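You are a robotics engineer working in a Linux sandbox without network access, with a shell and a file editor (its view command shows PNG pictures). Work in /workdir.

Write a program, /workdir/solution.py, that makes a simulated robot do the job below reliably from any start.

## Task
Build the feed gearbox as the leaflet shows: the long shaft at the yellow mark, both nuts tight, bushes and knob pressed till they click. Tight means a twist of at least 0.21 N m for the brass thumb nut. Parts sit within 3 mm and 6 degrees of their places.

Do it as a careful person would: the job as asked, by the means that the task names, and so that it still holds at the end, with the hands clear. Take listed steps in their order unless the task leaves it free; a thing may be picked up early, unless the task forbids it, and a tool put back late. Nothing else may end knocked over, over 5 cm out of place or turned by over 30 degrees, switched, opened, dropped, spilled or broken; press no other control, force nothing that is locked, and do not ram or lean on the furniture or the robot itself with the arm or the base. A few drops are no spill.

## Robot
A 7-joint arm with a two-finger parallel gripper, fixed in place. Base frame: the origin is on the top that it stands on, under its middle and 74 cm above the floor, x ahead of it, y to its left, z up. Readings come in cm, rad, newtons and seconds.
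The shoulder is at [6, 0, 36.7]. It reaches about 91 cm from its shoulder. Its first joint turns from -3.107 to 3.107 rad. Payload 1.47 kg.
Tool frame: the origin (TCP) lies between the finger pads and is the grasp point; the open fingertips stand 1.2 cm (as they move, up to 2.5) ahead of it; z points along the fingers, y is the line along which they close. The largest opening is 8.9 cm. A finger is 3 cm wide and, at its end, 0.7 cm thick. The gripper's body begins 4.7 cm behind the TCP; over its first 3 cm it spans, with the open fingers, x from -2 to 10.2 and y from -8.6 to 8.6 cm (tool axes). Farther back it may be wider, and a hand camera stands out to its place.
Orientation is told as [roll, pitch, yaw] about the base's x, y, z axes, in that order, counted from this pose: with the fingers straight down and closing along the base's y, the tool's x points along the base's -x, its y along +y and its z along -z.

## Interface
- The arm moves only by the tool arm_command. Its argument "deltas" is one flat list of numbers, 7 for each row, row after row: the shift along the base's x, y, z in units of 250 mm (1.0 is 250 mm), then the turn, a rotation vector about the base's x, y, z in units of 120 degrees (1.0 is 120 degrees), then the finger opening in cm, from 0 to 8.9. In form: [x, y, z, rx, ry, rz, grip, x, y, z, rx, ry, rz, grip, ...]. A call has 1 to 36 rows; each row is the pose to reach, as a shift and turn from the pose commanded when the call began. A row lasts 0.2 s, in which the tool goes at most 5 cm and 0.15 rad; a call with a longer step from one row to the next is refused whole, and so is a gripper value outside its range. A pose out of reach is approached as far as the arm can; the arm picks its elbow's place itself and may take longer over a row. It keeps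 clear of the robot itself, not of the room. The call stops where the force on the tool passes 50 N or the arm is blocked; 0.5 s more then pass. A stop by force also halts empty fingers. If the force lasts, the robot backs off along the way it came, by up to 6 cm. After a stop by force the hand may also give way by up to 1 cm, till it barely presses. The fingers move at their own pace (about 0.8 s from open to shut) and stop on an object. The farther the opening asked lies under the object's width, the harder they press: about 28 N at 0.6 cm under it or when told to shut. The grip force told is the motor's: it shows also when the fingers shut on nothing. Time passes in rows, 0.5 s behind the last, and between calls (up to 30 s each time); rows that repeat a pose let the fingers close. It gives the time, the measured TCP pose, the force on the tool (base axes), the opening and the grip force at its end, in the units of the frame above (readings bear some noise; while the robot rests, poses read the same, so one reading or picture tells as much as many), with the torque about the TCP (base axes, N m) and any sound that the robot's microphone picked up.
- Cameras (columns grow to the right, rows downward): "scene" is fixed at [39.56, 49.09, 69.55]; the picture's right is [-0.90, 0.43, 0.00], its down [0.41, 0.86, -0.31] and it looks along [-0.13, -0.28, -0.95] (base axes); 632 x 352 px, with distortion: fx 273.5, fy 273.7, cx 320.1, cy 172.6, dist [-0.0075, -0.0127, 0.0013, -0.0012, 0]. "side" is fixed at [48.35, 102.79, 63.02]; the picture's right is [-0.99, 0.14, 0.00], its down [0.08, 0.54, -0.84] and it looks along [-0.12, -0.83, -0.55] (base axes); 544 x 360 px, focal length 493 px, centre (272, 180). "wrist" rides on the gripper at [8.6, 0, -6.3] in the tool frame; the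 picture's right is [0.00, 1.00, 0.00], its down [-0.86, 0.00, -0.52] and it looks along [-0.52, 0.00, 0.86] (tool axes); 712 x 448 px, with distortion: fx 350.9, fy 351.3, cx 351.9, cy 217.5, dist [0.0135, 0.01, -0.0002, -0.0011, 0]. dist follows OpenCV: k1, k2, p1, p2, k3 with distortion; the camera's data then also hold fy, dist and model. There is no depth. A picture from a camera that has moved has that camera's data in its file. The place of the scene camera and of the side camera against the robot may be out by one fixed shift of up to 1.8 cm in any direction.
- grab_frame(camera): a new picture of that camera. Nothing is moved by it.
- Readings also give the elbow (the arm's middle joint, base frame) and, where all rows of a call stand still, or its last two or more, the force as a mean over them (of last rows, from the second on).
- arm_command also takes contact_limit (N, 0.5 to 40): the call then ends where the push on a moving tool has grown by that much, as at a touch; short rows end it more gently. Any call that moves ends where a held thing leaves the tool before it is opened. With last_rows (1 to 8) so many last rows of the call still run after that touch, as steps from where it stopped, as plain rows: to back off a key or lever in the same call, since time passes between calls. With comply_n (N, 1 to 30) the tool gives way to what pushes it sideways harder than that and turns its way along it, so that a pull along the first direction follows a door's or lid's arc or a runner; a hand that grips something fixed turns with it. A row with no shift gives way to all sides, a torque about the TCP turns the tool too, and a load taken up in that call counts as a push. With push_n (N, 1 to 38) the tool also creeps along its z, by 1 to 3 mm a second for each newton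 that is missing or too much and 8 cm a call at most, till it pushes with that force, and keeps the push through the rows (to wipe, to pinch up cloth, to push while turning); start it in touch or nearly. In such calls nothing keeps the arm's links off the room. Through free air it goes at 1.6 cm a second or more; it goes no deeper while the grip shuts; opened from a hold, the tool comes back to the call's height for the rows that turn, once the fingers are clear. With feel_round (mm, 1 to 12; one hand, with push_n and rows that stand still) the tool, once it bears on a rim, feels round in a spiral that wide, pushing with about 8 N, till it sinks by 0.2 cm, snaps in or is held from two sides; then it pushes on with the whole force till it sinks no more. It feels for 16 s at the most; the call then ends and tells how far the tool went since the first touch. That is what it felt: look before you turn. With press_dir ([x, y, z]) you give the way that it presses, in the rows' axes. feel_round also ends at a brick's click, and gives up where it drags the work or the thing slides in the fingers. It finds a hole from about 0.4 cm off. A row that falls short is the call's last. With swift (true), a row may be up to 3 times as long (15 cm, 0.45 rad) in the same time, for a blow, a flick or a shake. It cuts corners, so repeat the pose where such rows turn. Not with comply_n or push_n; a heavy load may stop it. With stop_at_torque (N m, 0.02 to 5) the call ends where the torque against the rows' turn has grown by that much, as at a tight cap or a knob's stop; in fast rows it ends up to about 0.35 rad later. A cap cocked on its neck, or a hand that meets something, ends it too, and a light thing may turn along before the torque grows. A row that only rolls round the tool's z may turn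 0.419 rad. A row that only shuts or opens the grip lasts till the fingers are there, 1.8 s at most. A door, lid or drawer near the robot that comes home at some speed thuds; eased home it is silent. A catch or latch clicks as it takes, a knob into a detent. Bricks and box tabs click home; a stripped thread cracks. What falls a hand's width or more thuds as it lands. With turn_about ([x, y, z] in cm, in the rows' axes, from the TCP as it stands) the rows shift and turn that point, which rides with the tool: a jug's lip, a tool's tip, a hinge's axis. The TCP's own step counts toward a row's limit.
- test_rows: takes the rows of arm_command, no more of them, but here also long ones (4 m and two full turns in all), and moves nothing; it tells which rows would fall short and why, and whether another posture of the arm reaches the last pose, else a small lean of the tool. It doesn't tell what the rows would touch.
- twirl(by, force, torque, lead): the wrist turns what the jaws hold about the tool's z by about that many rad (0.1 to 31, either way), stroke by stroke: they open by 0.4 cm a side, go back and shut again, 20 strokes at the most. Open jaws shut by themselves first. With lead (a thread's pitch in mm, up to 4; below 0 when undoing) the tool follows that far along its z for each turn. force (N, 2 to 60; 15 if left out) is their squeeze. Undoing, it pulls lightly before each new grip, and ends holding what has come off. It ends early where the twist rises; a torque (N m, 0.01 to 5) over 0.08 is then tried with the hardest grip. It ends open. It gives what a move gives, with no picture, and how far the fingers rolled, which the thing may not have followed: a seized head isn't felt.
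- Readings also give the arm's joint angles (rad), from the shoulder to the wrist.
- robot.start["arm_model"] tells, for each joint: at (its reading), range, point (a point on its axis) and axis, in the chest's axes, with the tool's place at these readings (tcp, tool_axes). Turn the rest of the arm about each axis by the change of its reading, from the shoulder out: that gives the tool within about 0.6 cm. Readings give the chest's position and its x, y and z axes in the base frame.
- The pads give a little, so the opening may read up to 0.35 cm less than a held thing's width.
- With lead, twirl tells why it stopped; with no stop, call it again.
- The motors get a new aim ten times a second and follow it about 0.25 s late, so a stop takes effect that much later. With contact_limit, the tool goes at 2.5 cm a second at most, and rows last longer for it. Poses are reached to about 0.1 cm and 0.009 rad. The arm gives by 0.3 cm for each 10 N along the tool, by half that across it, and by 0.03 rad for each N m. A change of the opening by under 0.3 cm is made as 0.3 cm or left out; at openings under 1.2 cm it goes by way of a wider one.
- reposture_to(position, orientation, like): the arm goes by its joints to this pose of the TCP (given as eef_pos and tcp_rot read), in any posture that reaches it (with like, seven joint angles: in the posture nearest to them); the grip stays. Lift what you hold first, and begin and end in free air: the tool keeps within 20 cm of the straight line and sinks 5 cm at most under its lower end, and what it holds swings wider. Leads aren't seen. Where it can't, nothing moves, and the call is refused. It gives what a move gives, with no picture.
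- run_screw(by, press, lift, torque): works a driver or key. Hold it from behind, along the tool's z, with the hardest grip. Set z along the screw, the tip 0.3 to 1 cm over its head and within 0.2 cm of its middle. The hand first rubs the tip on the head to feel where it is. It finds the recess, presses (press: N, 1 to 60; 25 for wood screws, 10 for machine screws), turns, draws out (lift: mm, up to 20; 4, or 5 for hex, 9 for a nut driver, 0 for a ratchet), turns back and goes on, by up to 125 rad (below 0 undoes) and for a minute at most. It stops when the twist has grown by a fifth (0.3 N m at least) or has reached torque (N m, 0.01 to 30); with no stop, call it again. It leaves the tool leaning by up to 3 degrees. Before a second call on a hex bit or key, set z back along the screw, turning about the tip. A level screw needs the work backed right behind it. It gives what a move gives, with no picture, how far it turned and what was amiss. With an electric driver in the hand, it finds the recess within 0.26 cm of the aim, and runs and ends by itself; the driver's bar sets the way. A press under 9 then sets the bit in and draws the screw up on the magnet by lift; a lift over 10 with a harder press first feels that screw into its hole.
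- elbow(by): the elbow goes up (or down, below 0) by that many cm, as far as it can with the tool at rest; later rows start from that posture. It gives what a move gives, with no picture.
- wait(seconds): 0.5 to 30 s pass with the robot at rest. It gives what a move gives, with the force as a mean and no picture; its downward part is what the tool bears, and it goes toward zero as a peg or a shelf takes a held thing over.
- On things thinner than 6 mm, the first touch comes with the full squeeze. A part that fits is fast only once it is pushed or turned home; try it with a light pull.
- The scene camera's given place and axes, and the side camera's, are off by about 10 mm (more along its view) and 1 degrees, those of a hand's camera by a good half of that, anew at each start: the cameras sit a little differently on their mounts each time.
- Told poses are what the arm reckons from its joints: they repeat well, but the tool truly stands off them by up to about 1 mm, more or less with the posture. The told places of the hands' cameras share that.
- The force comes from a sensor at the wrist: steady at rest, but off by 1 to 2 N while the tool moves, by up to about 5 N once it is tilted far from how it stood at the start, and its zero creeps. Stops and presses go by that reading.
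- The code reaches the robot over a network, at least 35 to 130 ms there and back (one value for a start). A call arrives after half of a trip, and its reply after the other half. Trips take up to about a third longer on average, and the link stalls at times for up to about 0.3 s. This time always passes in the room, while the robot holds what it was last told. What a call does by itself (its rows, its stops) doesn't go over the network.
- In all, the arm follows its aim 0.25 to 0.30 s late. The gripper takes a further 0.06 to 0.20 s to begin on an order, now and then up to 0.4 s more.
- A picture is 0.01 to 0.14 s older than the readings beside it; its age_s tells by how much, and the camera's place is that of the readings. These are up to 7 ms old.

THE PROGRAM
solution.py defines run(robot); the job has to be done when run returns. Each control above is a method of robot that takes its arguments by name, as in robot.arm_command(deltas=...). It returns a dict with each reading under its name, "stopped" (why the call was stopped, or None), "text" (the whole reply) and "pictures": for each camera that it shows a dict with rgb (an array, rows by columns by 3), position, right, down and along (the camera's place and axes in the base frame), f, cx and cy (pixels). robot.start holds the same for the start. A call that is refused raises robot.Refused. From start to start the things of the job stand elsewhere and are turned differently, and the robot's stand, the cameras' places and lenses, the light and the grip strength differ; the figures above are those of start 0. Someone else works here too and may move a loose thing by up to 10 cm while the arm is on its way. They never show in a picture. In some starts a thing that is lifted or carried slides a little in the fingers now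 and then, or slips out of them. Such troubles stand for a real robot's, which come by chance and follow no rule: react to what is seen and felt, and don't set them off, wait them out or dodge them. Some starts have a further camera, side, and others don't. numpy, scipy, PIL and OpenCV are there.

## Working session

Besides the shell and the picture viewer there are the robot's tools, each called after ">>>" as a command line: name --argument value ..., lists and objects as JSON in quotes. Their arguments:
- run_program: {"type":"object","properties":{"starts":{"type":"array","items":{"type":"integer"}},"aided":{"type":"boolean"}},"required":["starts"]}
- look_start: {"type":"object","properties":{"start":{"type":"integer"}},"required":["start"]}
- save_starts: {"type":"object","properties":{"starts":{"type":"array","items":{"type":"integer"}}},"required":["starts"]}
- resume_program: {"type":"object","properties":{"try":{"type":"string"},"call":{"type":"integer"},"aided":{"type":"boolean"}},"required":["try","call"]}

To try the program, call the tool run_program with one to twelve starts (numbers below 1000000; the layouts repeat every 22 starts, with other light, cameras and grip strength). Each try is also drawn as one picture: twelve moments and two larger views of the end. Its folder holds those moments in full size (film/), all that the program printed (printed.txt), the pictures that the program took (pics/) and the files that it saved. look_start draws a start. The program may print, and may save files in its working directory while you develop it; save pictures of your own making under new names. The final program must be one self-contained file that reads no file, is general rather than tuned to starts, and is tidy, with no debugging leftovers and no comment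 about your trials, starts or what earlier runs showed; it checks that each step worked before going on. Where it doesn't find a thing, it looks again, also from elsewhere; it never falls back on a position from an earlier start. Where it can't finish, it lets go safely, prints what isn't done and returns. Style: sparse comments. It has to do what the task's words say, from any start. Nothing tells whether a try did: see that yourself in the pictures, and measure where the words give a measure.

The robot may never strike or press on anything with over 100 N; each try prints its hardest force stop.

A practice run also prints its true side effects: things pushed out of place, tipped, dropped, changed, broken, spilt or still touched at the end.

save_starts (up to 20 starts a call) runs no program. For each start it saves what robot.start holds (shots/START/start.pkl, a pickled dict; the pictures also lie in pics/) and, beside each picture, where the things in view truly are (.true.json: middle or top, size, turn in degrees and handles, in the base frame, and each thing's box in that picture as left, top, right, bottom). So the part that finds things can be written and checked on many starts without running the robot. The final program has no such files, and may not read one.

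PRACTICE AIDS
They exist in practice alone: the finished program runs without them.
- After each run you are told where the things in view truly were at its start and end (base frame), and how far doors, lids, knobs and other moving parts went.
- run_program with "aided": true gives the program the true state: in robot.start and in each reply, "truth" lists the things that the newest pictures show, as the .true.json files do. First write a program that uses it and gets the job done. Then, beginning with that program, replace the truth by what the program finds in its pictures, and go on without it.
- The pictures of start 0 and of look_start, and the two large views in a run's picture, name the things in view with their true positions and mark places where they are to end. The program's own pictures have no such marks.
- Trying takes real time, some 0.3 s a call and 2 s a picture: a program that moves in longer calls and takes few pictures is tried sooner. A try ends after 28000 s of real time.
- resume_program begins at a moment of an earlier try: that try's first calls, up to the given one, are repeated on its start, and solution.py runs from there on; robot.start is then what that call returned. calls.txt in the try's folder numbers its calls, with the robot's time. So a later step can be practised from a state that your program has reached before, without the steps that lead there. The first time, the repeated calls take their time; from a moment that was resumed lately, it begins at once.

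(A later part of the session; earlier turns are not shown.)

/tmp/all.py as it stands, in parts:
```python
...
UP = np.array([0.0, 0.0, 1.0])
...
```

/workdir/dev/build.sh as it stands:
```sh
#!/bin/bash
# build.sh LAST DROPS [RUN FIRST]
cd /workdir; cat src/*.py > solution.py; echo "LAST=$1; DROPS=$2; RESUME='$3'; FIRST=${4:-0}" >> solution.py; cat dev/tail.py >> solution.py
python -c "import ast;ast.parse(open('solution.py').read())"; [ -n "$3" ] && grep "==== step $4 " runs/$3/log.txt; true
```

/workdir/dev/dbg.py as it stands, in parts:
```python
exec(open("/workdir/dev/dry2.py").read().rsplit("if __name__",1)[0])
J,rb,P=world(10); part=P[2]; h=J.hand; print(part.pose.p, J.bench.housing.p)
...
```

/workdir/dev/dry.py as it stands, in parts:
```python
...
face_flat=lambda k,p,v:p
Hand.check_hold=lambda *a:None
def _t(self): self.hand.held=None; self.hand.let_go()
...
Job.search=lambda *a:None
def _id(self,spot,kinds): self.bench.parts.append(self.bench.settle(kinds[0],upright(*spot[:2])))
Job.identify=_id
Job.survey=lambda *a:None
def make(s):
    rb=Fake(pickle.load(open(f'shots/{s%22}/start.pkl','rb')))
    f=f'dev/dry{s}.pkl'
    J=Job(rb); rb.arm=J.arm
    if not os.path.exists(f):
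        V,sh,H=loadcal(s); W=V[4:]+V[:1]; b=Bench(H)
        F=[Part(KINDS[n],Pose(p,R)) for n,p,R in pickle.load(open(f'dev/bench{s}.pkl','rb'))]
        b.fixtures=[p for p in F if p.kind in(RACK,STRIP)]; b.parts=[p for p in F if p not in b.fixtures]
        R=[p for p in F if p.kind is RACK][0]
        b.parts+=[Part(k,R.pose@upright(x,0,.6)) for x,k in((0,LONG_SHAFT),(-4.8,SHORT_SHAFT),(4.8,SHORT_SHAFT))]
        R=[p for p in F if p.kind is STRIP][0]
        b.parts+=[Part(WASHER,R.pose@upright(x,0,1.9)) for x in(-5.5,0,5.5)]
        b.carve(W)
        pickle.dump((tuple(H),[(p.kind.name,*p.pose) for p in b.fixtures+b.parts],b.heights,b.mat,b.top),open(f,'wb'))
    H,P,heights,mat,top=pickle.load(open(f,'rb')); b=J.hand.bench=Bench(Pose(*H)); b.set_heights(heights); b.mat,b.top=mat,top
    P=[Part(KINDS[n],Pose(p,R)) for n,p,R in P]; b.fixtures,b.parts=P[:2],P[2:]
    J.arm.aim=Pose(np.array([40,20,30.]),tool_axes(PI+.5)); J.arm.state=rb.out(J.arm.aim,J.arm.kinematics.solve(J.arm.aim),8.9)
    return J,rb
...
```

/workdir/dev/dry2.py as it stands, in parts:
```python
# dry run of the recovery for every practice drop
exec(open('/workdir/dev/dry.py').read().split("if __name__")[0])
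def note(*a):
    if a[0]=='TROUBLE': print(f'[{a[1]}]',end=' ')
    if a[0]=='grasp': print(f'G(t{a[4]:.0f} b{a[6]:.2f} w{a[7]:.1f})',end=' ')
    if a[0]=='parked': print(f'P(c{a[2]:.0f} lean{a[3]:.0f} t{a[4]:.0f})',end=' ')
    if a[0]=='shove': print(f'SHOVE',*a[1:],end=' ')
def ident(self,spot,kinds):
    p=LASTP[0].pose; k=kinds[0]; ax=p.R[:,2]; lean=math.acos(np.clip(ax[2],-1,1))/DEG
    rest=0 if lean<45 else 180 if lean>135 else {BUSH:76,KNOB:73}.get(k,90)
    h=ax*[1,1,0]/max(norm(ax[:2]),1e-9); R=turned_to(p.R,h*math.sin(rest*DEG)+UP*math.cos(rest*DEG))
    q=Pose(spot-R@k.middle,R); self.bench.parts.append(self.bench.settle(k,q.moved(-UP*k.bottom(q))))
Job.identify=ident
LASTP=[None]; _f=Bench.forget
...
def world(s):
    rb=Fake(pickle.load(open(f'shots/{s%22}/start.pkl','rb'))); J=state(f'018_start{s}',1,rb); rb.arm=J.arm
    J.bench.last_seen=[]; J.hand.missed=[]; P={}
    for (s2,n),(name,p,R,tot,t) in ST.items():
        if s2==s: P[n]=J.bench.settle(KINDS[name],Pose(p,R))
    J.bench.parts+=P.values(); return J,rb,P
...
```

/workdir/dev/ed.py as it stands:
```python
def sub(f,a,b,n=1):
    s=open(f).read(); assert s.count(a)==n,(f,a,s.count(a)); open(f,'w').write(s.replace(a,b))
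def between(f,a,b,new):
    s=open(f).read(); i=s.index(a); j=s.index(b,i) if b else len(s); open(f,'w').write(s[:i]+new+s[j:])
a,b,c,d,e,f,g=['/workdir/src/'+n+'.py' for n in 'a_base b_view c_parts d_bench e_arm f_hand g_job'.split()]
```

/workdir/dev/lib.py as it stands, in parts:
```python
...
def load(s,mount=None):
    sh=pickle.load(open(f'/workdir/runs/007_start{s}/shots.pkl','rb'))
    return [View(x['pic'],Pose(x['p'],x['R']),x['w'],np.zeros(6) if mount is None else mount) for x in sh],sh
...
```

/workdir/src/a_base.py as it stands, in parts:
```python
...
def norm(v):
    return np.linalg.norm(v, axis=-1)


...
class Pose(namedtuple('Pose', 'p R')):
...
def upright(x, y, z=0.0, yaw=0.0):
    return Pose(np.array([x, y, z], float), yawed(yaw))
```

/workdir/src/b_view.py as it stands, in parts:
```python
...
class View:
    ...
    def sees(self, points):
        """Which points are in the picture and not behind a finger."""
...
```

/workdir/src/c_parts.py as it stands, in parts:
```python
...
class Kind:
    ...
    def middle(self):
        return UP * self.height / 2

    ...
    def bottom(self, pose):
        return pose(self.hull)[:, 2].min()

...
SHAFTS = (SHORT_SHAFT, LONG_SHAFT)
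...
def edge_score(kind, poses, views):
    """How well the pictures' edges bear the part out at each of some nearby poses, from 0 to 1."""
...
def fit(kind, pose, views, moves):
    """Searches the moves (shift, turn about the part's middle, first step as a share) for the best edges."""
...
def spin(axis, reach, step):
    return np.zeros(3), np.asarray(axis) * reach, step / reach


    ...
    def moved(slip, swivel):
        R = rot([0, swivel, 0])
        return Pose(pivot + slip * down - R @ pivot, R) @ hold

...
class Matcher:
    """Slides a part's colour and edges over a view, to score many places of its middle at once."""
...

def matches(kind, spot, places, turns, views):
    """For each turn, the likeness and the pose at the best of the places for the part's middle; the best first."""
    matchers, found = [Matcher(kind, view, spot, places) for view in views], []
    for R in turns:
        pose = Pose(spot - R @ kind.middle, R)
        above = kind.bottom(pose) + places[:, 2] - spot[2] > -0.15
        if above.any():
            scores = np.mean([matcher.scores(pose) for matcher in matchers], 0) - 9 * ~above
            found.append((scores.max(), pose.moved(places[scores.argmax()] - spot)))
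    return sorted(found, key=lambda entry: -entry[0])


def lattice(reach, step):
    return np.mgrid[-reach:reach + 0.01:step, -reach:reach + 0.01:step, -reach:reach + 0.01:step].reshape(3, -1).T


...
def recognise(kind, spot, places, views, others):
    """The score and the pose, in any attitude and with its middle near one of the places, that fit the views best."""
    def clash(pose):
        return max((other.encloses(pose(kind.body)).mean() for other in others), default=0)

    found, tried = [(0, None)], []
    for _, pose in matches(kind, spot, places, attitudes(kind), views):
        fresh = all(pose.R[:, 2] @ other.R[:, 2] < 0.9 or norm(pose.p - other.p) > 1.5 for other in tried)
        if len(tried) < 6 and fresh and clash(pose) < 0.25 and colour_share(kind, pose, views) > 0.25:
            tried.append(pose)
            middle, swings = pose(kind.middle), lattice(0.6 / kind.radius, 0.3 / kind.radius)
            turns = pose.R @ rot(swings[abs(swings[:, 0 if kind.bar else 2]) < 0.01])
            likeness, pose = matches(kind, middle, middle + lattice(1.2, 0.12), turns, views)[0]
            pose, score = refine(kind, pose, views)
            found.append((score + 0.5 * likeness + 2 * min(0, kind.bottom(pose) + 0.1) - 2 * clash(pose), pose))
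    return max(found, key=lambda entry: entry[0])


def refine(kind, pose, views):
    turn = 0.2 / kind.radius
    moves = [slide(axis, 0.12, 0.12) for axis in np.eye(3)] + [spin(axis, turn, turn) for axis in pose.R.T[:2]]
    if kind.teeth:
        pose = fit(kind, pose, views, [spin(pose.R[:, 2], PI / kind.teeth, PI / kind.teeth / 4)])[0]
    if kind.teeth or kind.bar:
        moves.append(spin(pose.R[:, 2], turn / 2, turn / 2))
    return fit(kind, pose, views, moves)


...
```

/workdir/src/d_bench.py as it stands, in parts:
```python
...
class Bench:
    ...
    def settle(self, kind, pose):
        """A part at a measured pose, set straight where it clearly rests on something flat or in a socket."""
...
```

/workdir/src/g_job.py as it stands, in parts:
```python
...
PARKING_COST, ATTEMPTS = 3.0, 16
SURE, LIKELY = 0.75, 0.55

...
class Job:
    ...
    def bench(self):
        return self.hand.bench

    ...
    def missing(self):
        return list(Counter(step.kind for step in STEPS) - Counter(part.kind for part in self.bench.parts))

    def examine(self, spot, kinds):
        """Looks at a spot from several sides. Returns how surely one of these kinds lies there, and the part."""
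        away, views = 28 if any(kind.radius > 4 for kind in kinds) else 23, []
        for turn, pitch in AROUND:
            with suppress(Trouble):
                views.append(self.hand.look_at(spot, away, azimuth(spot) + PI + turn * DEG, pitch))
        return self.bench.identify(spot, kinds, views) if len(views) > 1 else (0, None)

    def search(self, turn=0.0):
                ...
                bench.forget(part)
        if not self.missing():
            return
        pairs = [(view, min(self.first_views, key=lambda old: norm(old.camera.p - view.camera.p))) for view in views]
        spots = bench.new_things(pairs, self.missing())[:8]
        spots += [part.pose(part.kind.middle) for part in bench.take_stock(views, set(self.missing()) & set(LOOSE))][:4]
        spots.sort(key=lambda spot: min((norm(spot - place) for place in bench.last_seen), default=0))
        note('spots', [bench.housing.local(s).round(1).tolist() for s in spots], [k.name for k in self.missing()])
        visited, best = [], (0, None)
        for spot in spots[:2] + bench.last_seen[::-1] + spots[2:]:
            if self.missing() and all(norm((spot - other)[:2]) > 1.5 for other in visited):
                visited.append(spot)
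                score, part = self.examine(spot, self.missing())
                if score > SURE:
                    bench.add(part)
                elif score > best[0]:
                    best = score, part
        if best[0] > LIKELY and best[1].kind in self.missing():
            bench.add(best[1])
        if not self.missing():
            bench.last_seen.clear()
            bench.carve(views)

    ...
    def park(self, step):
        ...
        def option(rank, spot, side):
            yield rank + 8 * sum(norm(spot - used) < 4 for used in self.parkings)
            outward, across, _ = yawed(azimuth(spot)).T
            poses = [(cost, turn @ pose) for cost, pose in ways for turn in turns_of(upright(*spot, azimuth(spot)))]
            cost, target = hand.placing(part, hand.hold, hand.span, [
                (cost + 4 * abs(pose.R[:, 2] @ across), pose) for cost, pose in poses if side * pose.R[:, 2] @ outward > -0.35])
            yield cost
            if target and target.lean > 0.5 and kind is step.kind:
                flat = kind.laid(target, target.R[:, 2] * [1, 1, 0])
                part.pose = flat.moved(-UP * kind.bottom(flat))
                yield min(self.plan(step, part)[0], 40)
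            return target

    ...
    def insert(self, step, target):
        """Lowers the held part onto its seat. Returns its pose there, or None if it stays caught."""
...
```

```bash
cd /workdir && while pgrep -f idc.py >/dev/null; do sleep 5; done; cat /tmp/idc.out; cat > dev/ide.py <<'E'
import pickle,numpy as np,collections
C=pickle.load(open('/workdir/dev/cand.pkl','rb'))
def rules(c):
    F=c['F']; e,l,seen,own,mat,n=F.T; pen=2*min(0,c['bottom']+.1)-2*c['clash']; ok=seen>0.5
    if ok.sum()<2: ok=seen>=np.sort(seen)[-2]
    s=(e+.5*l)[ok]; o=(own/np.maximum(seen,1e-3))[ok]; m=(mat/np.maximum(seen,1e-3))[ok]; w=seen[ok]
    return dict(old=c['score']+.5*l.mean()+pen, mean=s.mean()+pen, worst=s.min()+pen, mix=(s.mean()+s.min())/2+pen, mat=c['score']+.5*l.mean()+pen-m.max(), 
      mixmat=(s.mean()+s.min())/2+pen-.5*m.max(), ownmin=(s.mean()+s.min())/2+pen+.3*(o.min()-.5), all=(s.mean()+s.min())/2+pen+.2*(o.min()-.5)-.3*m.max())
by=collections.defaultdict(list)
for c in C: c['r']=rules(c); by[c['case']].append(c)
for grp in ('shaft','gear','other'):
    print(grp)
    for r in C[0]['r']:
        T,Fa=[],[]
        for i,cs in by.items():
            g='shaft' if 'shaft' in cs[0]['kind'] else 'gear' if 'gear' in cs[0]['kind'] else 'other'
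            if g!=grp: continue
            best=max(cs,key=lambda c:c['r'][r]); good=[c for c in cs if c['err']<.4 and c['dt']<12 and c['clash']<.2]
            if best['err']<.4 and best['dt']<12 and best['clash']<.2: T.append((round(float(best['r'][r]),2),i))
            else: Fa.append((round(float(best['r'][r]),2),f"{i}{'!' if good else ''}"))
        print(f'  {r:7s} true',len(T),' '.join(f'{a}:{b}' for a,b in sorted(T)[:6]),'  false',' '.join(f'{a}:{b}' for a,b in sorted(Fa)[::-1][:6]))
E
python dev/ide.py
```

```text
shaft
  old     true 20 0.67:34 0.69:33 0.69:40 0.7:3 0.7:37 0.71:35   false 0.68:1 0.55:4 0.51:46 0.5:80 0.22:39
  mean    true 20 0.69:33 0.69:34 0.69:40 0.7:3 0.71:37 0.74:2   false 0.84:1 0.74:4 0.52:46 0.51:80 0.22:39
  worst   true 20 0.56:34 0.57:33 0.61:3 0.61:37 0.63:40 0.65:5   false 0.63:1 0.39:46 0.38:4 0.26:80 0.07:39
  mix     true 20 0.63:33 0.63:34 0.65:3 0.66:37 0.66:40 0.7:5   false 0.67:1 0.56:4 0.45:46 0.37:80 0.14:39
  mat     true 19 0.49:2 0.56:5 0.64:34 0.65:81 0.66:7 0.66:33   false 0.49:46 0.49:3! 0.45:1 0.42:4 0.36:80 -0.45:39
  mixmat  true 20 0.54:3 0.59:2 0.6:5 0.61:34 0.62:33 0.65:37   false 0.55:1 0.42:4 0.41:46 0.31:80 -0.21:39
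  ownmin  true 20 0.56:33 0.56:34 0.56:40 0.6:37 0.65:35 0.72:3   false 0.6:1 0.49:46 0.45:4 0.27:80 0.06:39
  all     true 20 0.57:33 0.57:34 0.58:40 0.61:37 0.63:3 0.67:35   false 0.55:1 0.44:46 0.4:4 0.27:80 -0.12:39
gear
  old     true 3 0.69:55 0.87:54 0.9:8   false 0.88:68 0.87:74 0.87:64 0.77:71 0.61:57 0.6:58
  mean    true 3 0.69:55 0.87:54 0.9:8   false 0.99:68 0.98:74 0.97:64 0.89:71 0.69:57 0.67:58
  worst   true 2 0.81:54 0.85:8   false 0.5:74 0.5:68 0.49:64 0.43:57 0.41:71 0.34:58
  mix     true 3 0.41:55 0.84:54 0.87:8   false 0.74:74 0.74:68 0.73:64 0.65:71 0.56:57 0.48:58
  mat     true 3 0.42:55 0.52:8 0.6:54   false 0.54:74 0.54:71 0.54:64 0.53:68 0.52:58 0.32:60
  mixmat  true 3 0.28:55 0.68:8 0.7:54   false 0.51:68 0.5:74 0.5:64 0.44:58 0.41:71 0.29:60
  ownmin  true 3 0.48:55 0.9:54 0.91:8   false 0.75:74 0.75:68 0.74:64 0.65:71 0.47:58 0.41:57
  all     true 3 0.38:55 0.78:8 0.8:54   false 0.61:68 0.6:74 0.6:64 0.51:71 0.45:58 0.23:57
other
  old     true 24 0.98:51 1.08:44 1.13:9 1.18:22 1.19:11 1.2:16   false 0.25:26 0.19:28 0.02:27 -0.1:20
  mean    true 24 0.98:51 1.08:44 1.13:9 1.19:11 1.19:22 1.2:16   false 0.34:26 0.28:28 0.12:27 -0.11:20
  worst   true 24 0.96:51 1.0:11 1.02:44 1.03:18 1.03:22 1.03:24   false 0.11:28 0.09:26 -0.09:27 -0.21:20
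  mix     true 24 0.97:51 1.05:44 1.09:11 1.1:9 1.11:22 1.12:16   false 0.22:26 0.18:28 0.01:27 -0.16:20
  mat     true 24 0.98:51 1.08:44 1.13:9 1.18:22 1.19:11 1.2:16   false 0.18:28 0.02:27 -0.1:20 -0.75:26
  mixmat  true 24 0.97:51 1.05:44 1.09:11 1.1:9 1.11:22 1.12:16   false 0.18:28 0.01:27 -0.16:20 -0.28:26
  ownmin  true 24 0.96:51 1.06:44 1.12:75 1.16:9 1.16:11 1.16:50   false 0.26:28 0.1:27 0.07:26 -0.25:20
  all     true 24 0.96:51 1.06:44 1.14:9 1.14:11 1.15:75 1.16:50   false 0.23:28 0.07:27 -0.18:26 -0.22:20
```

```bash
cd /workdir && python - <<'E'
exec(open('dev/ide.py').read().split("for grp")[0])
np.set_printoptions(precision=2,suppress=True,linewidth=200)
for i in (1,4,46,80,2,3,5,33,35,47,81,55,8):
    c=max(by[i],key=lambda c:c['r']['old']); e,l,seen,own,mat,n=c['F'].T
    print(i,f"{c['r']['old']:.2f} err{c['err']:.1f} b{c['bottom']:.1f}",'e',e,'l',l,'seen',seen,'own',own,'mat',mat,n)
E
```

```text
1 0.68 err6.5 b1.7 e [0.19 0.5  0.46 0.73] l [0.3  0.41 0.28 1.2 ] seen [1.   0.44 0.49 1.  ] own [0.44 0.14 0.05 0.89] mat [0.24 0.16 0.29 0.  ] [292.  84.  85. 160.]
4 0.55 err5.0 b-0.1 e [0.61 0.19 0.23 0.22] l [1.26 0.11 0.21 0.17] seen [1.   0.99 0.95 0.99] own [0.86 0.24 0.18 0.28] mat [0.   0.04 0.   0.13] [244. 225. 161. 204.]
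46 0.51 err2.1 b1.1 e [0.25 0.19 0.37 0.29] l [0.49 0.41 0.59 0.43] seen [0.85 0.89 0.96 0.98] own [0.63 0.62 0.76 0.61] mat [0.01 0.26 0.01 0.01] [181. 255. 197. 258.]
80 0.50 err5.1 b0.0 e [0.69 0.15 0.18 0.16] l [1.12 0.16 0.21 0.19] seen [1. 1. 1. 1.] own [0.7  0.19 0.15 0.23] mat [0.   0.12 0.   0.17] [247. 270. 271. 271.]
2 0.74 err0.2 b0.0 e [0.38 0.36 0.36 0.42] l [0.7  0.64 0.68 0.84] seen [1.   0.92 0.94 0.99] own [0.78 0.69 0.72 0.82] mat [0.21 0.22 0.22 0.17] [252. 261. 265. 208.]
3 0.70 err0.2 b-0.1 e [0.4  0.41 0.48 0.36] l [0.64 0.83 0.9  0.69] seen [0.96 1.   1.   0.94] own [0.75 0.78 0.82 0.67] mat [0.19 0.22 0.17 0.18] [180. 225. 234. 217.]
5 0.75 err0.2 b-0.1 e [0.37 0.42 0.46 0.39] l [0.55 0.7  0.84 0.61] seen [0.93 1.   1.   1.  ] own [0.75 0.78 0.81 0.81] mat [0.17 0.19 0.19 0.17] [184. 239. 232. 236.]
33 0.69 err0.2 b1.7 e [0.44 0.29 0.43 0.47] l [0.54 0.57 0.54 0.64] seen [0.93 0.96 0.89 1.  ] own [0.23 0.52 0.3  0.5 ] mat [0.   0.02 0.03 0.02] [177. 292. 175. 295.]
35 0.71 err0.1 b1.6 e [0.5  0.42 0.3  0.47] l [0.5  0.7  0.38 0.48] seen [0.85 1.   0.17 0.99] own [0.21 0.45 0.02 0.31] mat [0.   0.02 0.   0.02] [184. 291.  56. 286.]
47 0.79 err0.1 b2.2 e [0.39 0.36 0.39 0.43] l [0.66 0.84 0.87 0.78] seen [0.92 0.75 0.82 0.79] own [0.86 0.73 0.8  0.77] mat [0.03 0.01 0.01 0.01] [210. 260. 258. 240.]
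81 0.87 err0.2 b-0.1 e [0.38 0.45 0.46 0.5 ] l [0.79 0.84 0.99 0.93] seen [1. 1. 1. 1.] own [0.84 0.87 0.89 0.78] mat [0.15 0.12 0.1  0.22] [217. 278. 236. 236.]
55 0.69 err0.1 b-0.1 e [0.37 0.04 0.53 0.54] l [0.62 0.18 0.87 0.87] seen [1. 1. 1. 1.] own [0.73 0.98 0.76 0.77] mat [0.27 0.01 0.24 0.22] [180. 180. 180. 180.]
8 0.90 err0.0 b-0.0 e [0.51 0.5  0.55 0.54] l [0.72 0.68 0.72 0.82] seen [1. 1. 1. 1.] own [0.62 0.69 0.65 0.7 ] mat [0.38 0.31 0.34 0.3 ] [180. 180. 180. 180.]
```

```bash
cd /workdir && python - <<'E'
s=open('dev/ide.py').read()
i=s.index("    return dict(old"); j=s.index("by=coll")
s=s[:i]+'''    t=(e+.5*l); lean=np.arccos(abs(c['pose'][1][2,2])); pr=-.3*('gear' in c['kind'] and lean>.9)
    return dict(med=np.median(t)+pen+pr, medw=np.median(t*np.minimum(1,seen/.75))+pen+pr, low2=np.sort(t*np.minimum(1,seen/.75))[1]+pen, drop=np.sort(t*np.minimum(1,seen/.75))[:3].mean()+pen+pr)
'''+s[j:]
exec(s)
E
```

```text
shaft
  med     true 20 0.66:40 0.67:3 0.7:34 0.71:2 0.71:33 0.73:35   false 0.65:1 0.54:46 0.44:80 0.44:4 0.2:39
  medw    true 20 0.61:40 0.67:3 0.68:37 0.7:34 0.71:2 0.71:33   false 0.54:46 0.49:1 0.44:80 0.39:4 0.2:39
  low2    true 20 0.53:40 0.62:3 0.64:37 0.7:2 0.7:33 0.7:34   false 0.5:46 0.48:1 0.37:4 0.28:80 0.1:39
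  drop    true 20 0.44:40 0.52:35 0.65:3 0.66:33 0.66:34 0.66:37   false 0.47:46 0.41:1 0.38:80 0.38:4 0.15:39
gear
  med     true 3 0.82:55 0.85:54 0.9:8   false 0.51:74 0.51:68 0.5:64 0.41:71 0.3:57 0.06:58
  medw    true 3 0.82:55 0.85:54 0.9:8   false 0.51:74 0.51:68 0.5:64 0.41:71 0.17:57 0.06:58
  low2    true 3 0.68:55 0.84:54 0.89:8   false 0.5:74 0.5:68 0.49:64 0.41:71 0.4:57 0.34:58
  drop    true 3 0.59:55 0.84:54 0.88:8   false 0.24:74 0.24:68 0.23:64 0.15:71 0.02:60 0.02:57
other
  med     true 24 0.97:51 1.08:44 1.14:9 1.21:11 1.22:18 1.23:24   false 0.21:28 0.06:26 -0.02:27 -0.08:20
  medw    true 24 0.97:51 1.08:44 1.14:9 1.21:11 1.21:22 1.22:18   false 0.18:28 0.05:26 -0.02:27 -0.08:20
  low2    true 24 0.97:51 1.06:44 1.13:9 1.18:18 1.19:22 1.2:11   false 0.11:28 0.0:26 -0.09:27 -0.09:20
  drop    true 24 0.96:51 1.06:44 1.11:9 1.14:11 1.14:22 1.15:50   false 0.03:26 -0.04:28 -0.13:20 -0.3:27
```

```bash
cd /workdir && python - <<'E'
exec(open('dev/ed.py').read())
between(c,'def matches(','def lattice(','''def matches(kind, spot, places, turns, views):
    """For each turn, the likeness in each view and the pose at the best place for the part's middle."""
    matchers, found = [Matcher(kind, view, spot, places) for view in views], []
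    for R in turns:
        pose = Pose(spot - R @ kind.middle, R)
        sunken = kind.bottom(pose) + places[:, 2] - spot[2] < -0.15
        scores = np.array([matcher.scores(pose) for matcher in matchers]) - 9 * sunken
        best = scores.sum(0).argmax()
        found.append((scores[:, best], pose.moved(places[best] - spot)))
    return sorted(found, key=lambda entry: -entry[0].sum())


''')
sub(c,'''            pose, score = refine(kind, pose, views)
            found.append((score + 0.5 * likeness + 2 * min(0, kind.bottom(pose) + 0.1) - 2 * clash(pose), pose))
''','''            pose = refine(kind, pose, views)
            support = np.median([(edge_score(kind, [pose], [view])[0] + 0.5 * alike)
                                 * min(1, view.sees(pose(kind.body)).mean() / 0.75) for view, alike in zip(views, likeness)])
            doubt = 2 * clash(pose) + 2 * max(0, -0.1 - kind.bottom(pose)) + 0.3 * (kind.teeth and pose.lean > 0.9)
            found.append((support - doubt, pose))
''')
sub(c,'''        moves.append(spin(pose.R[:, 2], turn / 2, turn / 2))
    return fit(kind, pose, views, moves)
''','''        moves.append(spin(pose.R[:, 2], turn / 2, turn / 2))
    return fit(kind, pose, views, moves)[0]
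''')
sub(g,'SURE, LIKELY = 0.75, 0.55','SURE, LIKELY, FAINT = 0.68, 0.56, 0.42')
between(g,'''        visited, best = [], (0, None)''','''        if best[0] > LIKELY''','''        spots[2:2], visited, best = bench.last_seen[::-1], [], (0, None)
        while spots and self.missing() and len(visited) < 14:
            spot = spots.pop(0)
            if all(norm((spot - other)[:2]) > 1.5 for other in visited):
                visited.append(spot)
                score, part = self.examine(spot, self.missing())
                if score > SURE:
                    bench.add(part)
                elif score > FAINT:
                    spots.insert(0, part.pose(part.kind.middle))
                    best = max(best, (score, part), key=lambda found: found[0])
''')
# dry runs
sub('dev/dry.py','Hand.check_hold=lambda *a:None','Hand.has_swivelled=lambda *a:False\nJob.confirm=lambda *a:None')
sub('dev/dry.py','''def _id(self,spot,kinds): self.bench.parts.append(self.bench.settle(kinds[0],upright(*spot[:2])))
Job.identify=_id''','''def _id(self,spot,kinds): return 1,self.bench.settle(kinds[0],upright(*spot[:2]))
Job.examine=_id''')
sub('dev/dry.py',"    J.arm.aim=Pose(","    J.parkings=[]\n    J.arm.aim=Pose(")
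sub('dev/dry2.py',"self.bench.parts.append(self.bench.settle(k,q.moved(-UP*k.bottom(q))))\nJob.identify=ident","return 1,self.bench.settle(k,q.moved(-UP*k.bottom(q)))\nJob.examine=ident")
sub('dev/dry2.py',"print(f'P(c{a[2]:.0f} lean{a[3]:.0f} t{a[4]:.0f})',end=' ')","print(f'P(lean{a[2]:.0f} t{a[3]:.0f})',end=' ')")
sub('dev/dry2.py',"J.hand.missed=[];","J.hand.missed=[]; J.parkings=[];")
E
(OMP_NUM_THREADS=1 timeout 560 python dev/dry.py 1 2 4 6 8 13 > /tmp/d1.txt 2>&1 &); OMP_NUM_THREADS=1 timeout 560 python dev/dry2.py 2>&1 | cut -c1-200; cat /tmp/d1.txt | cut -c1-250
```

```text
0.0 large gear lean 0 z0.00 at [-5.0, -13.0] : G(t0 b1.00 w5.4) OK  3 s
0.1 knob lean 180 z0.00 at [-23.0, 1.0] : G(t-37 b0.71 w2.1) P(lean102 t41) G(t-24 b0.86 w3.0) P(lean0 t49) G(t0 b1.38 w3.0) OK  46 s
0.2 thumb nut lean 180 z0.00 at [26.0, 12.0] : G(t52 b0.54 w2.8) P(lean102 t-26) G(t40 b0.66 w2.8) P(lean18 t-32) G(t0 b1.06 w2.8) OK  61 s
0.3 short shaft lean 90 z0.00 at [26.0, 0.0] : G(t0 b0.51 w1.1) P(lean90 t-0) G(t40 b0.27 w1.1) OK  172 s
0.4 bush lean 73 z0.00 at [23.0, -0.0] : G(t40 b0.53 w2.4) P(lean0 t-33) G(t0 b0.67 w2.4) OK  4 s
0.5 spacer lean 0 z0.00 at [1.0, -18.0] : G(t0 b1.23 w2.0) OK  3 s
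0.6 small gear lean 0 z0.00 at [15.0, 2.0] : G(t0 b1.00 w3.4) OK  0 s
2.0 long shaft lean 90 z0.00 at [21.0, -16.0] : G(t46 b0.28 w1.1) OK  7 s
2.1 knob lean 180 z0.00 at [-19.0, 1.0] : G(t-24 b0.82 w2.1) P(lean102 t54) G(t-24 b0.86 w3.0) P(lean0 t49) G(t0 b1.38 w3.0) OK  51 s
2.2 thumb nut lean 180 z0.00 at [-8.0, 22.0] : G(t-37 b0.30 w2.8) P(lean102 t41) G(t-32 b0.56 w2.8) P(lean12 t46) G(t0 b1.06 w2.8) OK  37 s
2.3 small gear lean 0 z0.00 at [-25.0, 11.0] : G(t-32 b0.51 w3.4) P(lean0 t-32) G(t0 b1.00 w3.4) OK  29 s
2.4 spacer lean 0 z0.00 at [-1.0, -13.0] : G(t0 b1.23 w2.0) OK  1 s
2.5 bush lean 76 z0.00 at [4.0, -13.0] : G(t-8 b0.48 w2.4) P(lean12 t56) G(t0 b0.67 w2.4) OK  7 s
2.6 washer lean 51 z0.90 at [-29.0, -9.0] : G(t-37 b0.47 w2.4) P(lean12 t2) G(t0 b0.27 w2.4) OK  4 s
4.0 bridge lean 0 z-0.00 at [-2.0, 8.0] : G(t8 b0.65 w3.0) OK  2 s
4.1 washer lean 0 z0.90 at [-21.0, -9.0] : G(t0 b0.27 w2.4) OK  15 s
4.2 knob lean 70 z0.00 at [-11.0, 16.0] : G(t0 b0.97 w3.0) P(lean18 t52) G(t0 b1.38 w3.0) OK  9 s
4.3 bush lean 180 z0.00 at [10.0, 8.0] : G(t-37 b0.61 w1.5) P(lean102 t41) G(t-24 b0.52 w2.4) P(lean6 t46) G(t0 b0.67 w2.4) OK  65 s
4.4 spacer lean 0 z0.00 at [3.0, 15.0] : G(t0 b1.23 w2.0) OK  1 s
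6.0 large gear lean 0 z0.00 at [-24.0, 4.0] : G(t-8 b0.97 w5.4) OK  30 s
6.1 knob lean 90 z0.00 at [-15.0, 3.0] : G(t-32 b0.50 w3.0) P(lean12 t46) G(t0 b1.38 w3.0) OK  10 s
1: bush [77. 37.] t40; spacer [59. 50.] t-16; spacer [16. -4.] t-32; large gear [19.  9.] t-16; calls 360 jumps 73 bad [] 72 s
2: bush [72. 36.] t16; large gear [23.  5.] t-16; calls 338 jumps 64 bad [] 64 s
4: bush [ 85. -11.] t32; large gear [17. -6.] t-24; calls 354 jumps 67 bad [] 57 s
6: bush [71. 44.] t24; large gear [17. 12.] t-24; knob [14. 22.] t-32; calls 370 jumps 70 bad [] 68 s
8: bush [86. -6.] t32; large gear [20.  1.] t-16; knob [22. 10.] t-16; calls 355 jumps 68 bad [] 50 s
13: spacer [71. 41.] t16; large gear [21.  2.] t-16; knob [17. 17.] t-16; calls 339 jumps 65 bad [] 49 s
```

```bash
cd /workdir && python - <<'E'
exec(open('dev/ed.py').read())
sub(g,"if target and target.lean > 0.5 and kind is step.kind:","if target and target.lean > 0.5 and kind is step.kind and kind in SHAFTS:")
E
dev/build.sh 10 2
```

```text
(no output)
```

>>> run_program --starts '[35,31]' --aided true

```text
start 35: the program ran to its end; ended at 849 s after 486 calls; force stops 0; side effects: none; picture: runs/020_start35/film.png
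truly, at the start (base frame, cm): long gear shaft middle [62.2, 33.2, 5.1], turned -135.0 degrees; shaft washer middle [32.5, 3.5, 2.1], turned -135.0 degrees; short gear shaft middle [65.6, 36.6, 4.0], turned -135.0 degrees; shaft washer middle [28.6, -0.3, 2.1], turned -135.0 degrees; short gear shaft middle [58.8, 29.9, 4.0], turned -135.0 degrees; shaft washer middle [24.7, -4.2, 2.1], turned -135.0 degrees; small gear middle [26.5, 12.9, 0.8], turned -136.0 degrees; large gear middle [21.8, 2.0, 0.8], turned -141.0 degrees; small gear middle [48.6, 44.2, 0.8], turned -69.0 degrees; large gear middle [41.2, 10.9, 0.8], turned -163.0 degrees; gear spacer middle [71.8, 41.2, 0.8], turned -147.0 degrees; gear spacer middle [32.4, -6.9, 0.8], turned 59.0 degrees; gear bridge middle [29.8, 26.7, 0.5], turned 59.0 degrees; flanged bush middle [51.8, 50.7, 1.2], turned -109.0 degrees; flanged bush middle [61.4, 38.2, 1.2], turned -163.0 degrees; flanged bush middle [38.2, 39.4, 1.2], turned 33.0 degrees
truly, at the end (base frame, cm): long gear shaft middle [42.8, 25.1, 5.5], turned -120.0 degrees; shaft washer middle [32.5, 3.5, 2.1], turned -135.0 degrees; short gear shaft middle [37.1, 19.5, 4.5], turned -119.0 degrees; shaft washer middle [28.6, -0.3, 2.1], turned -135.0 degrees; short gear shaft middle [39.9, 22.2, 4.5], turned -117.0 degrees; shaft washer middle [24.7, -4.2, 2.1], turned -135.0 degrees; small gear middle [42.8, 25.1, 4.1], turned -180.0 degrees; large gear middle [21.8, 2.0, 0.8], turned -141.0 degrees; small gear middle [48.6, 44.2, 0.8], turned -69.0 degrees; large gear middle [39.9, 22.2, 4.1], turned -117.0 degrees; gear spacer middle [42.9, 25.1, 5.7], turned -147.0 degrees; gear spacer middle [37.2, 19.4, 4.1], turned 117.0 degrees; gear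 bridge middle [29.8, 26.7, 0.5], turned 59.0 degrees; flanged bush middle [37.1, 19.5, 2.2], turned 50.0 degrees; flanged bush middle [39.9, 22.3, 2.2], turned -93.0 degrees; flanged bush middle [42.8, 25.1, 2.2], turned 12.0 degrees
done
cpu 103

start 31: the program ran to its end; ended at 1030 s after 573 calls; force stops 0; side effects: none; picture: runs/020_start31/film.png
truly, at the start (base frame, cm): long gear shaft middle [65.8, 36.8, 5.1], turned -135.0 degrees; shaft washer middle [36.1, 7.1, 2.1], turned -135.0 degrees; short gear shaft middle [69.1, 40.2, 4.1], turned -135.0 degrees; shaft washer middle [32.2, 3.2, 2.1], turned -135.0 degrees; short gear shaft middle [62.4, 33.4, 4.1], turned -135.0 degrees; shaft washer middle [28.3, -0.7, 2.1], turned -135.0 degrees; small gear middle [24.1, 20.9, 0.8], turned -84.0 degrees; large gear middle [22.9, 5.8, 0.8], turned -113.0 degrees; small gear middle [47.7, 51.2, 0.8], turned 97.0 degrees; large gear middle [27.9, 11.8, 0.8], turned -135.0 degrees; gear spacer middle [43.6, 55.1, 0.8], turned -100.0 degrees; gear spacer middle [44.8, 17.1, 0.8], turned 176.0 degrees; gear bridge middle [39.7, 38.2, 0.5], turned 33.0 degrees; flanged bush middle [70.7, 30.5, 1.2], turned -132.0 degrees; flanged bush middle [56.9, 33.6, 1.2], turned -170.0 degrees; flanged bush middle [51.8, 26.5, 1.2], turned 96.0 degrees
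truly, at the end (base frame, cm): long gear shaft middle [46.4, 28.6, 5.5], turned -120.0 degrees; shaft washer middle [36.1, 7.1, 2.1], turned -135.0 degrees; short gear shaft middle [40.7, 23.0, 4.5], turned -120.0 degrees; shaft washer middle [32.2, 3.2, 2.1], turned -135.0 degrees; short gear shaft middle [43.5, 25.8, 4.5], turned -117.0 degrees; shaft washer middle [28.3, -0.7, 2.1], turned -135.0 degrees; small gear middle [46.4, 28.6, 4.1], turned -120.0 degrees; large gear middle [22.9, 5.8, 0.8], turned -113.0 degrees; small gear middle [47.7, 51.2, 0.8], turned 97.0 degrees; large gear middle [43.5, 25.8, 4.1], turned -117.0 degrees; gear spacer middle [46.4, 28.6, 5.7], turned -130.0 degrees; gear spacer middle [40.7, 22.9, 4.1], turned 111.0 degrees; gear bridge middle [39.7, 38.2, 0.5], turned 33.0 degrees; flanged bush middle [40.7, 23.0, 2.2], turned 105.0 degrees; flanged bush middle [43.5, 25.8, 2.2], turned -140.0 degrees; flanged bush middle [46.3, 28.6, 2.2], turned -87.0 degrees
done
cpu 131
```

```bash
cd /workdir && ls && wc -l src/*.py && cat dev/build.sh dev/lg.sh && cat dev/tail.py
```

```text
dev
old
pics
runs
shots
solution.py
src
start0
v
  109 src/a_base.py
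  208 src/b_view.py
  384 src/c_parts.py
  253 src/d_bench.py
  117 src/e_arm.py
  389 src/f_hand.py
  409 src/g_job.py
 1869 total
#!/bin/bash
# build.sh LAST DROPS [RUN FIRST]
cd /workdir; cat src/*.py > solution.py; echo "LAST=$1; DROPS=$2; RESUME='$3'; FIRST=${4:-0}" >> solution.py; cat dev/tail.py >> solution.py
python -c "import ast;ast.parse(open('solution.py').read())"; [ -n "$3" ] && grep "==== step $4 " runs/$3/log.txt; true
#!/bin/bash
# lg.sh RUN : the story without the routine lines
grep -v '^#' /workdir/runs/$1/log.txt | grep -v '   there\|   touch\|   pressed.*True\|   turn \|   calibrated\|   found\|^  File\|^    [ ~a-zA-Z]' | sed 's/ after call/ @/; s/ wall.*//' | cut -c1-${2:-190}
import pickle, traceback, time
LOG = open('log.txt', 'w'); META = []; COUNT = [0]
KINDS = {k.name: k for k in list(GRIPS) + [RACK, STRIP]}
def fmt(x):
    if isinstance(x, np.ndarray): return str(np.round(x.astype(float), 3 if abs(x).max() < 2 else 2).tolist())
    if isinstance(x, (float, np.floating)): return f'{x:.2f}'
    return str(x)
def note(*a): LOG.write('   ' + ' '.join(map(fmt, a)) + '\n'); LOG.flush()
def tag(name, part, view=None):
    META[-1].update(tag=name, kind=part.kind.name, pose=(part.pose.p, part.pose.R))
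class Proxy:
    def __init__(s, r): s.r = r; s.start = r.start; s.Refused = r.Refused; s.last = ''
    def __getattr__(s, n):
        def call(**k):
            try: o = getattr(s.r, n)(**k)
            except s.r.Refused as e: LOG.write(f'REFUSED {n} {e}\n'); raise
            COUNT[0] += 1
            if n == 'grab_frame':
                a = JOB.arm
                META.append(dict(pic={x: y for x, y in o['pictures']['wrist'].items() if x != 'rgb'}, png=cv2.imencode('.png', o['pictures']['wrist']['rgb'])[1], tool=(a.tool.p, a.tool.R), w=a.width, mount=a.mount, tag='', call=COUNT[0], truth=o.get('truth')))
                LOG.write(f'#{COUNT[0]} look {len(META) - 1}\n')
            else:
                extra = [l.replace('the force on the tool changed by as much as was asked', 'TOUCH').split('; the commanded')[0] for l in o['text'].split('\n') if not l.startswith(('clock', 'eef_pos', 'tcp_rot', 'force', 'mean force', 'wrist_torque', 'gripper_width', 'grip_force', 'joint angles', 'elbow', 'chest', 'joints allow', 'hardest press', 'stops so far'))]
                opts = {x: y for x, y in k.items() if x not in ('deltas', 'position', 'orientation', 'like')}
                LOG.write(f"#{COUNT[0]} {n[:4]} {opts or ''} t{o['clock']:.0f} p{o['eef_pos']} yaw{o['tcp_rot'][2] / DEG:.1f} F{o['force']} Tz{o['wrist_torque'][2]} w{o['gripper_width']} q{' '.join(f'{x:.1f}' for x in o['joint angles']) if n == 'reposture_to' or abs(o['joint angles'][2]) > 0.15 else ''} {' | '.join(extra)}\n")
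            LOG.flush(); s.last = n
            return o
        return call
class Pk(pickle.Pickler):
    def persistent_id(s, o):
        if isinstance(o, Kind): return ('k', o.name)
        if isinstance(o, Proxy): return ('r', '')
        if isinstance(o, type) and o.__name__ in ('Pose', 'Step', 'Part', 'Job', 'Arm', 'Hand', 'Bench', 'Kinematics', 'Grasp', 'View'): return ('c', o.__name__)
class Up(pickle.Unpickler):
    def persistent_load(s, i): return KINDS[i[1]] if i[0] == 'k' else s.robot if i[0] == 'r' else globals()[i[1]]
def snapshot(i):
    for v in getattr(JOB, 'first_views', ()): v.__dict__.pop('colours', 0); v.__dict__.pop('slopes', 0)
    st = JOB.arm.state; JOB.arm.state = {k: v for k, v in st.items() if k != 'pictures'}
    Pk(open(f'state{i}.pkl', 'wb')).dump((JOB, COUNT[0])); JOB.arm.state = st
    LOG.write(f'==== step {i} {STEPS[i].kind.name if i < len(STEPS) else "end"} after call {COUNT[0]} wall {time.strftime("%H:%M:%S")}\n')
final_run = run
def run(robot):
    global JOB
    robot = Proxy(robot); t0 = time.process_time()
    try:
        if RESUME:
            u = Up(open(f'/workdir/runs/{RESUME}/state{FIRST}.pkl', 'rb')); u.robot = robot; JOB, COUNT[0] = u.load()
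        else:
            JOB = Job(robot); JOB.set_up()
        rng = np.random.default_rng(int(abs(JOB.arm.mount[0]) * 1e6))
        chosen = set(rng.choice(19, DROPS, replace=False, p=WEIGHTS / WEIGHTS.sum())) if DROPS else ()
        for i in range(FIRST, LAST):
            snapshot(i); FUMBLE[:] = [rng] if i in chosen else []; JOB.do(STEPS[i])
        snapshot(LAST); print('done')
    except Exception:
        LOG.write(traceback.format_exc()); print(traceback.format_exc()[-300:])
    try: JOB.withdraw()
    except Exception: LOG.write(traceback.format_exc())
    pickle.dump(META, open('meta.pkl', 'wb'))
    print('cpu', round(time.process_time() - t0))

WEIGHTS = np.array([2, 2, 2, 4, 2, 2, 1, 1, 1, 1, 1, 1, 2, 2, 2, 3, 2, 2, 4.0]); FUMBLE = []; plain_pick = Hand.pick
def fumbling_pick(hand, part, grasp):
    plain_pick(hand, part, grasp)
    if FUMBLE:
        rng, arm, kind = FUMBLE.pop(), hand.arm, part.kind
        held = arm.aim @ hand.hold; tilt = rng.uniform(0, 5 if kind.bar else 15) * DEG
        R = rot(yawed(rng.uniform(0, 7))[:, 0] * tilt); mid = held(kind.middle); z = rng.uniform(part.pose.p[2] + 3.5, 10)
        goal = Pose(np.r_[mid[:2], z + kind.height / 2] - R @ held.R @ kind.middle, R @ held.R) @ hand.hold.inverse()
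        if hand.can_follow(arm.aim, goal) and hand.bench.gauge(part)(goal(hand_points(hand.span + 1))) > 0.5: arm.move(goal)
        note('PRACTICE DROP', kind.name, mid, z, tilt / DEG)
        arm.grip(hand.span + 0.7); arm.grip(hand.span - 0.8); hand.check_held()
Hand.pick = fumbling_pick
```

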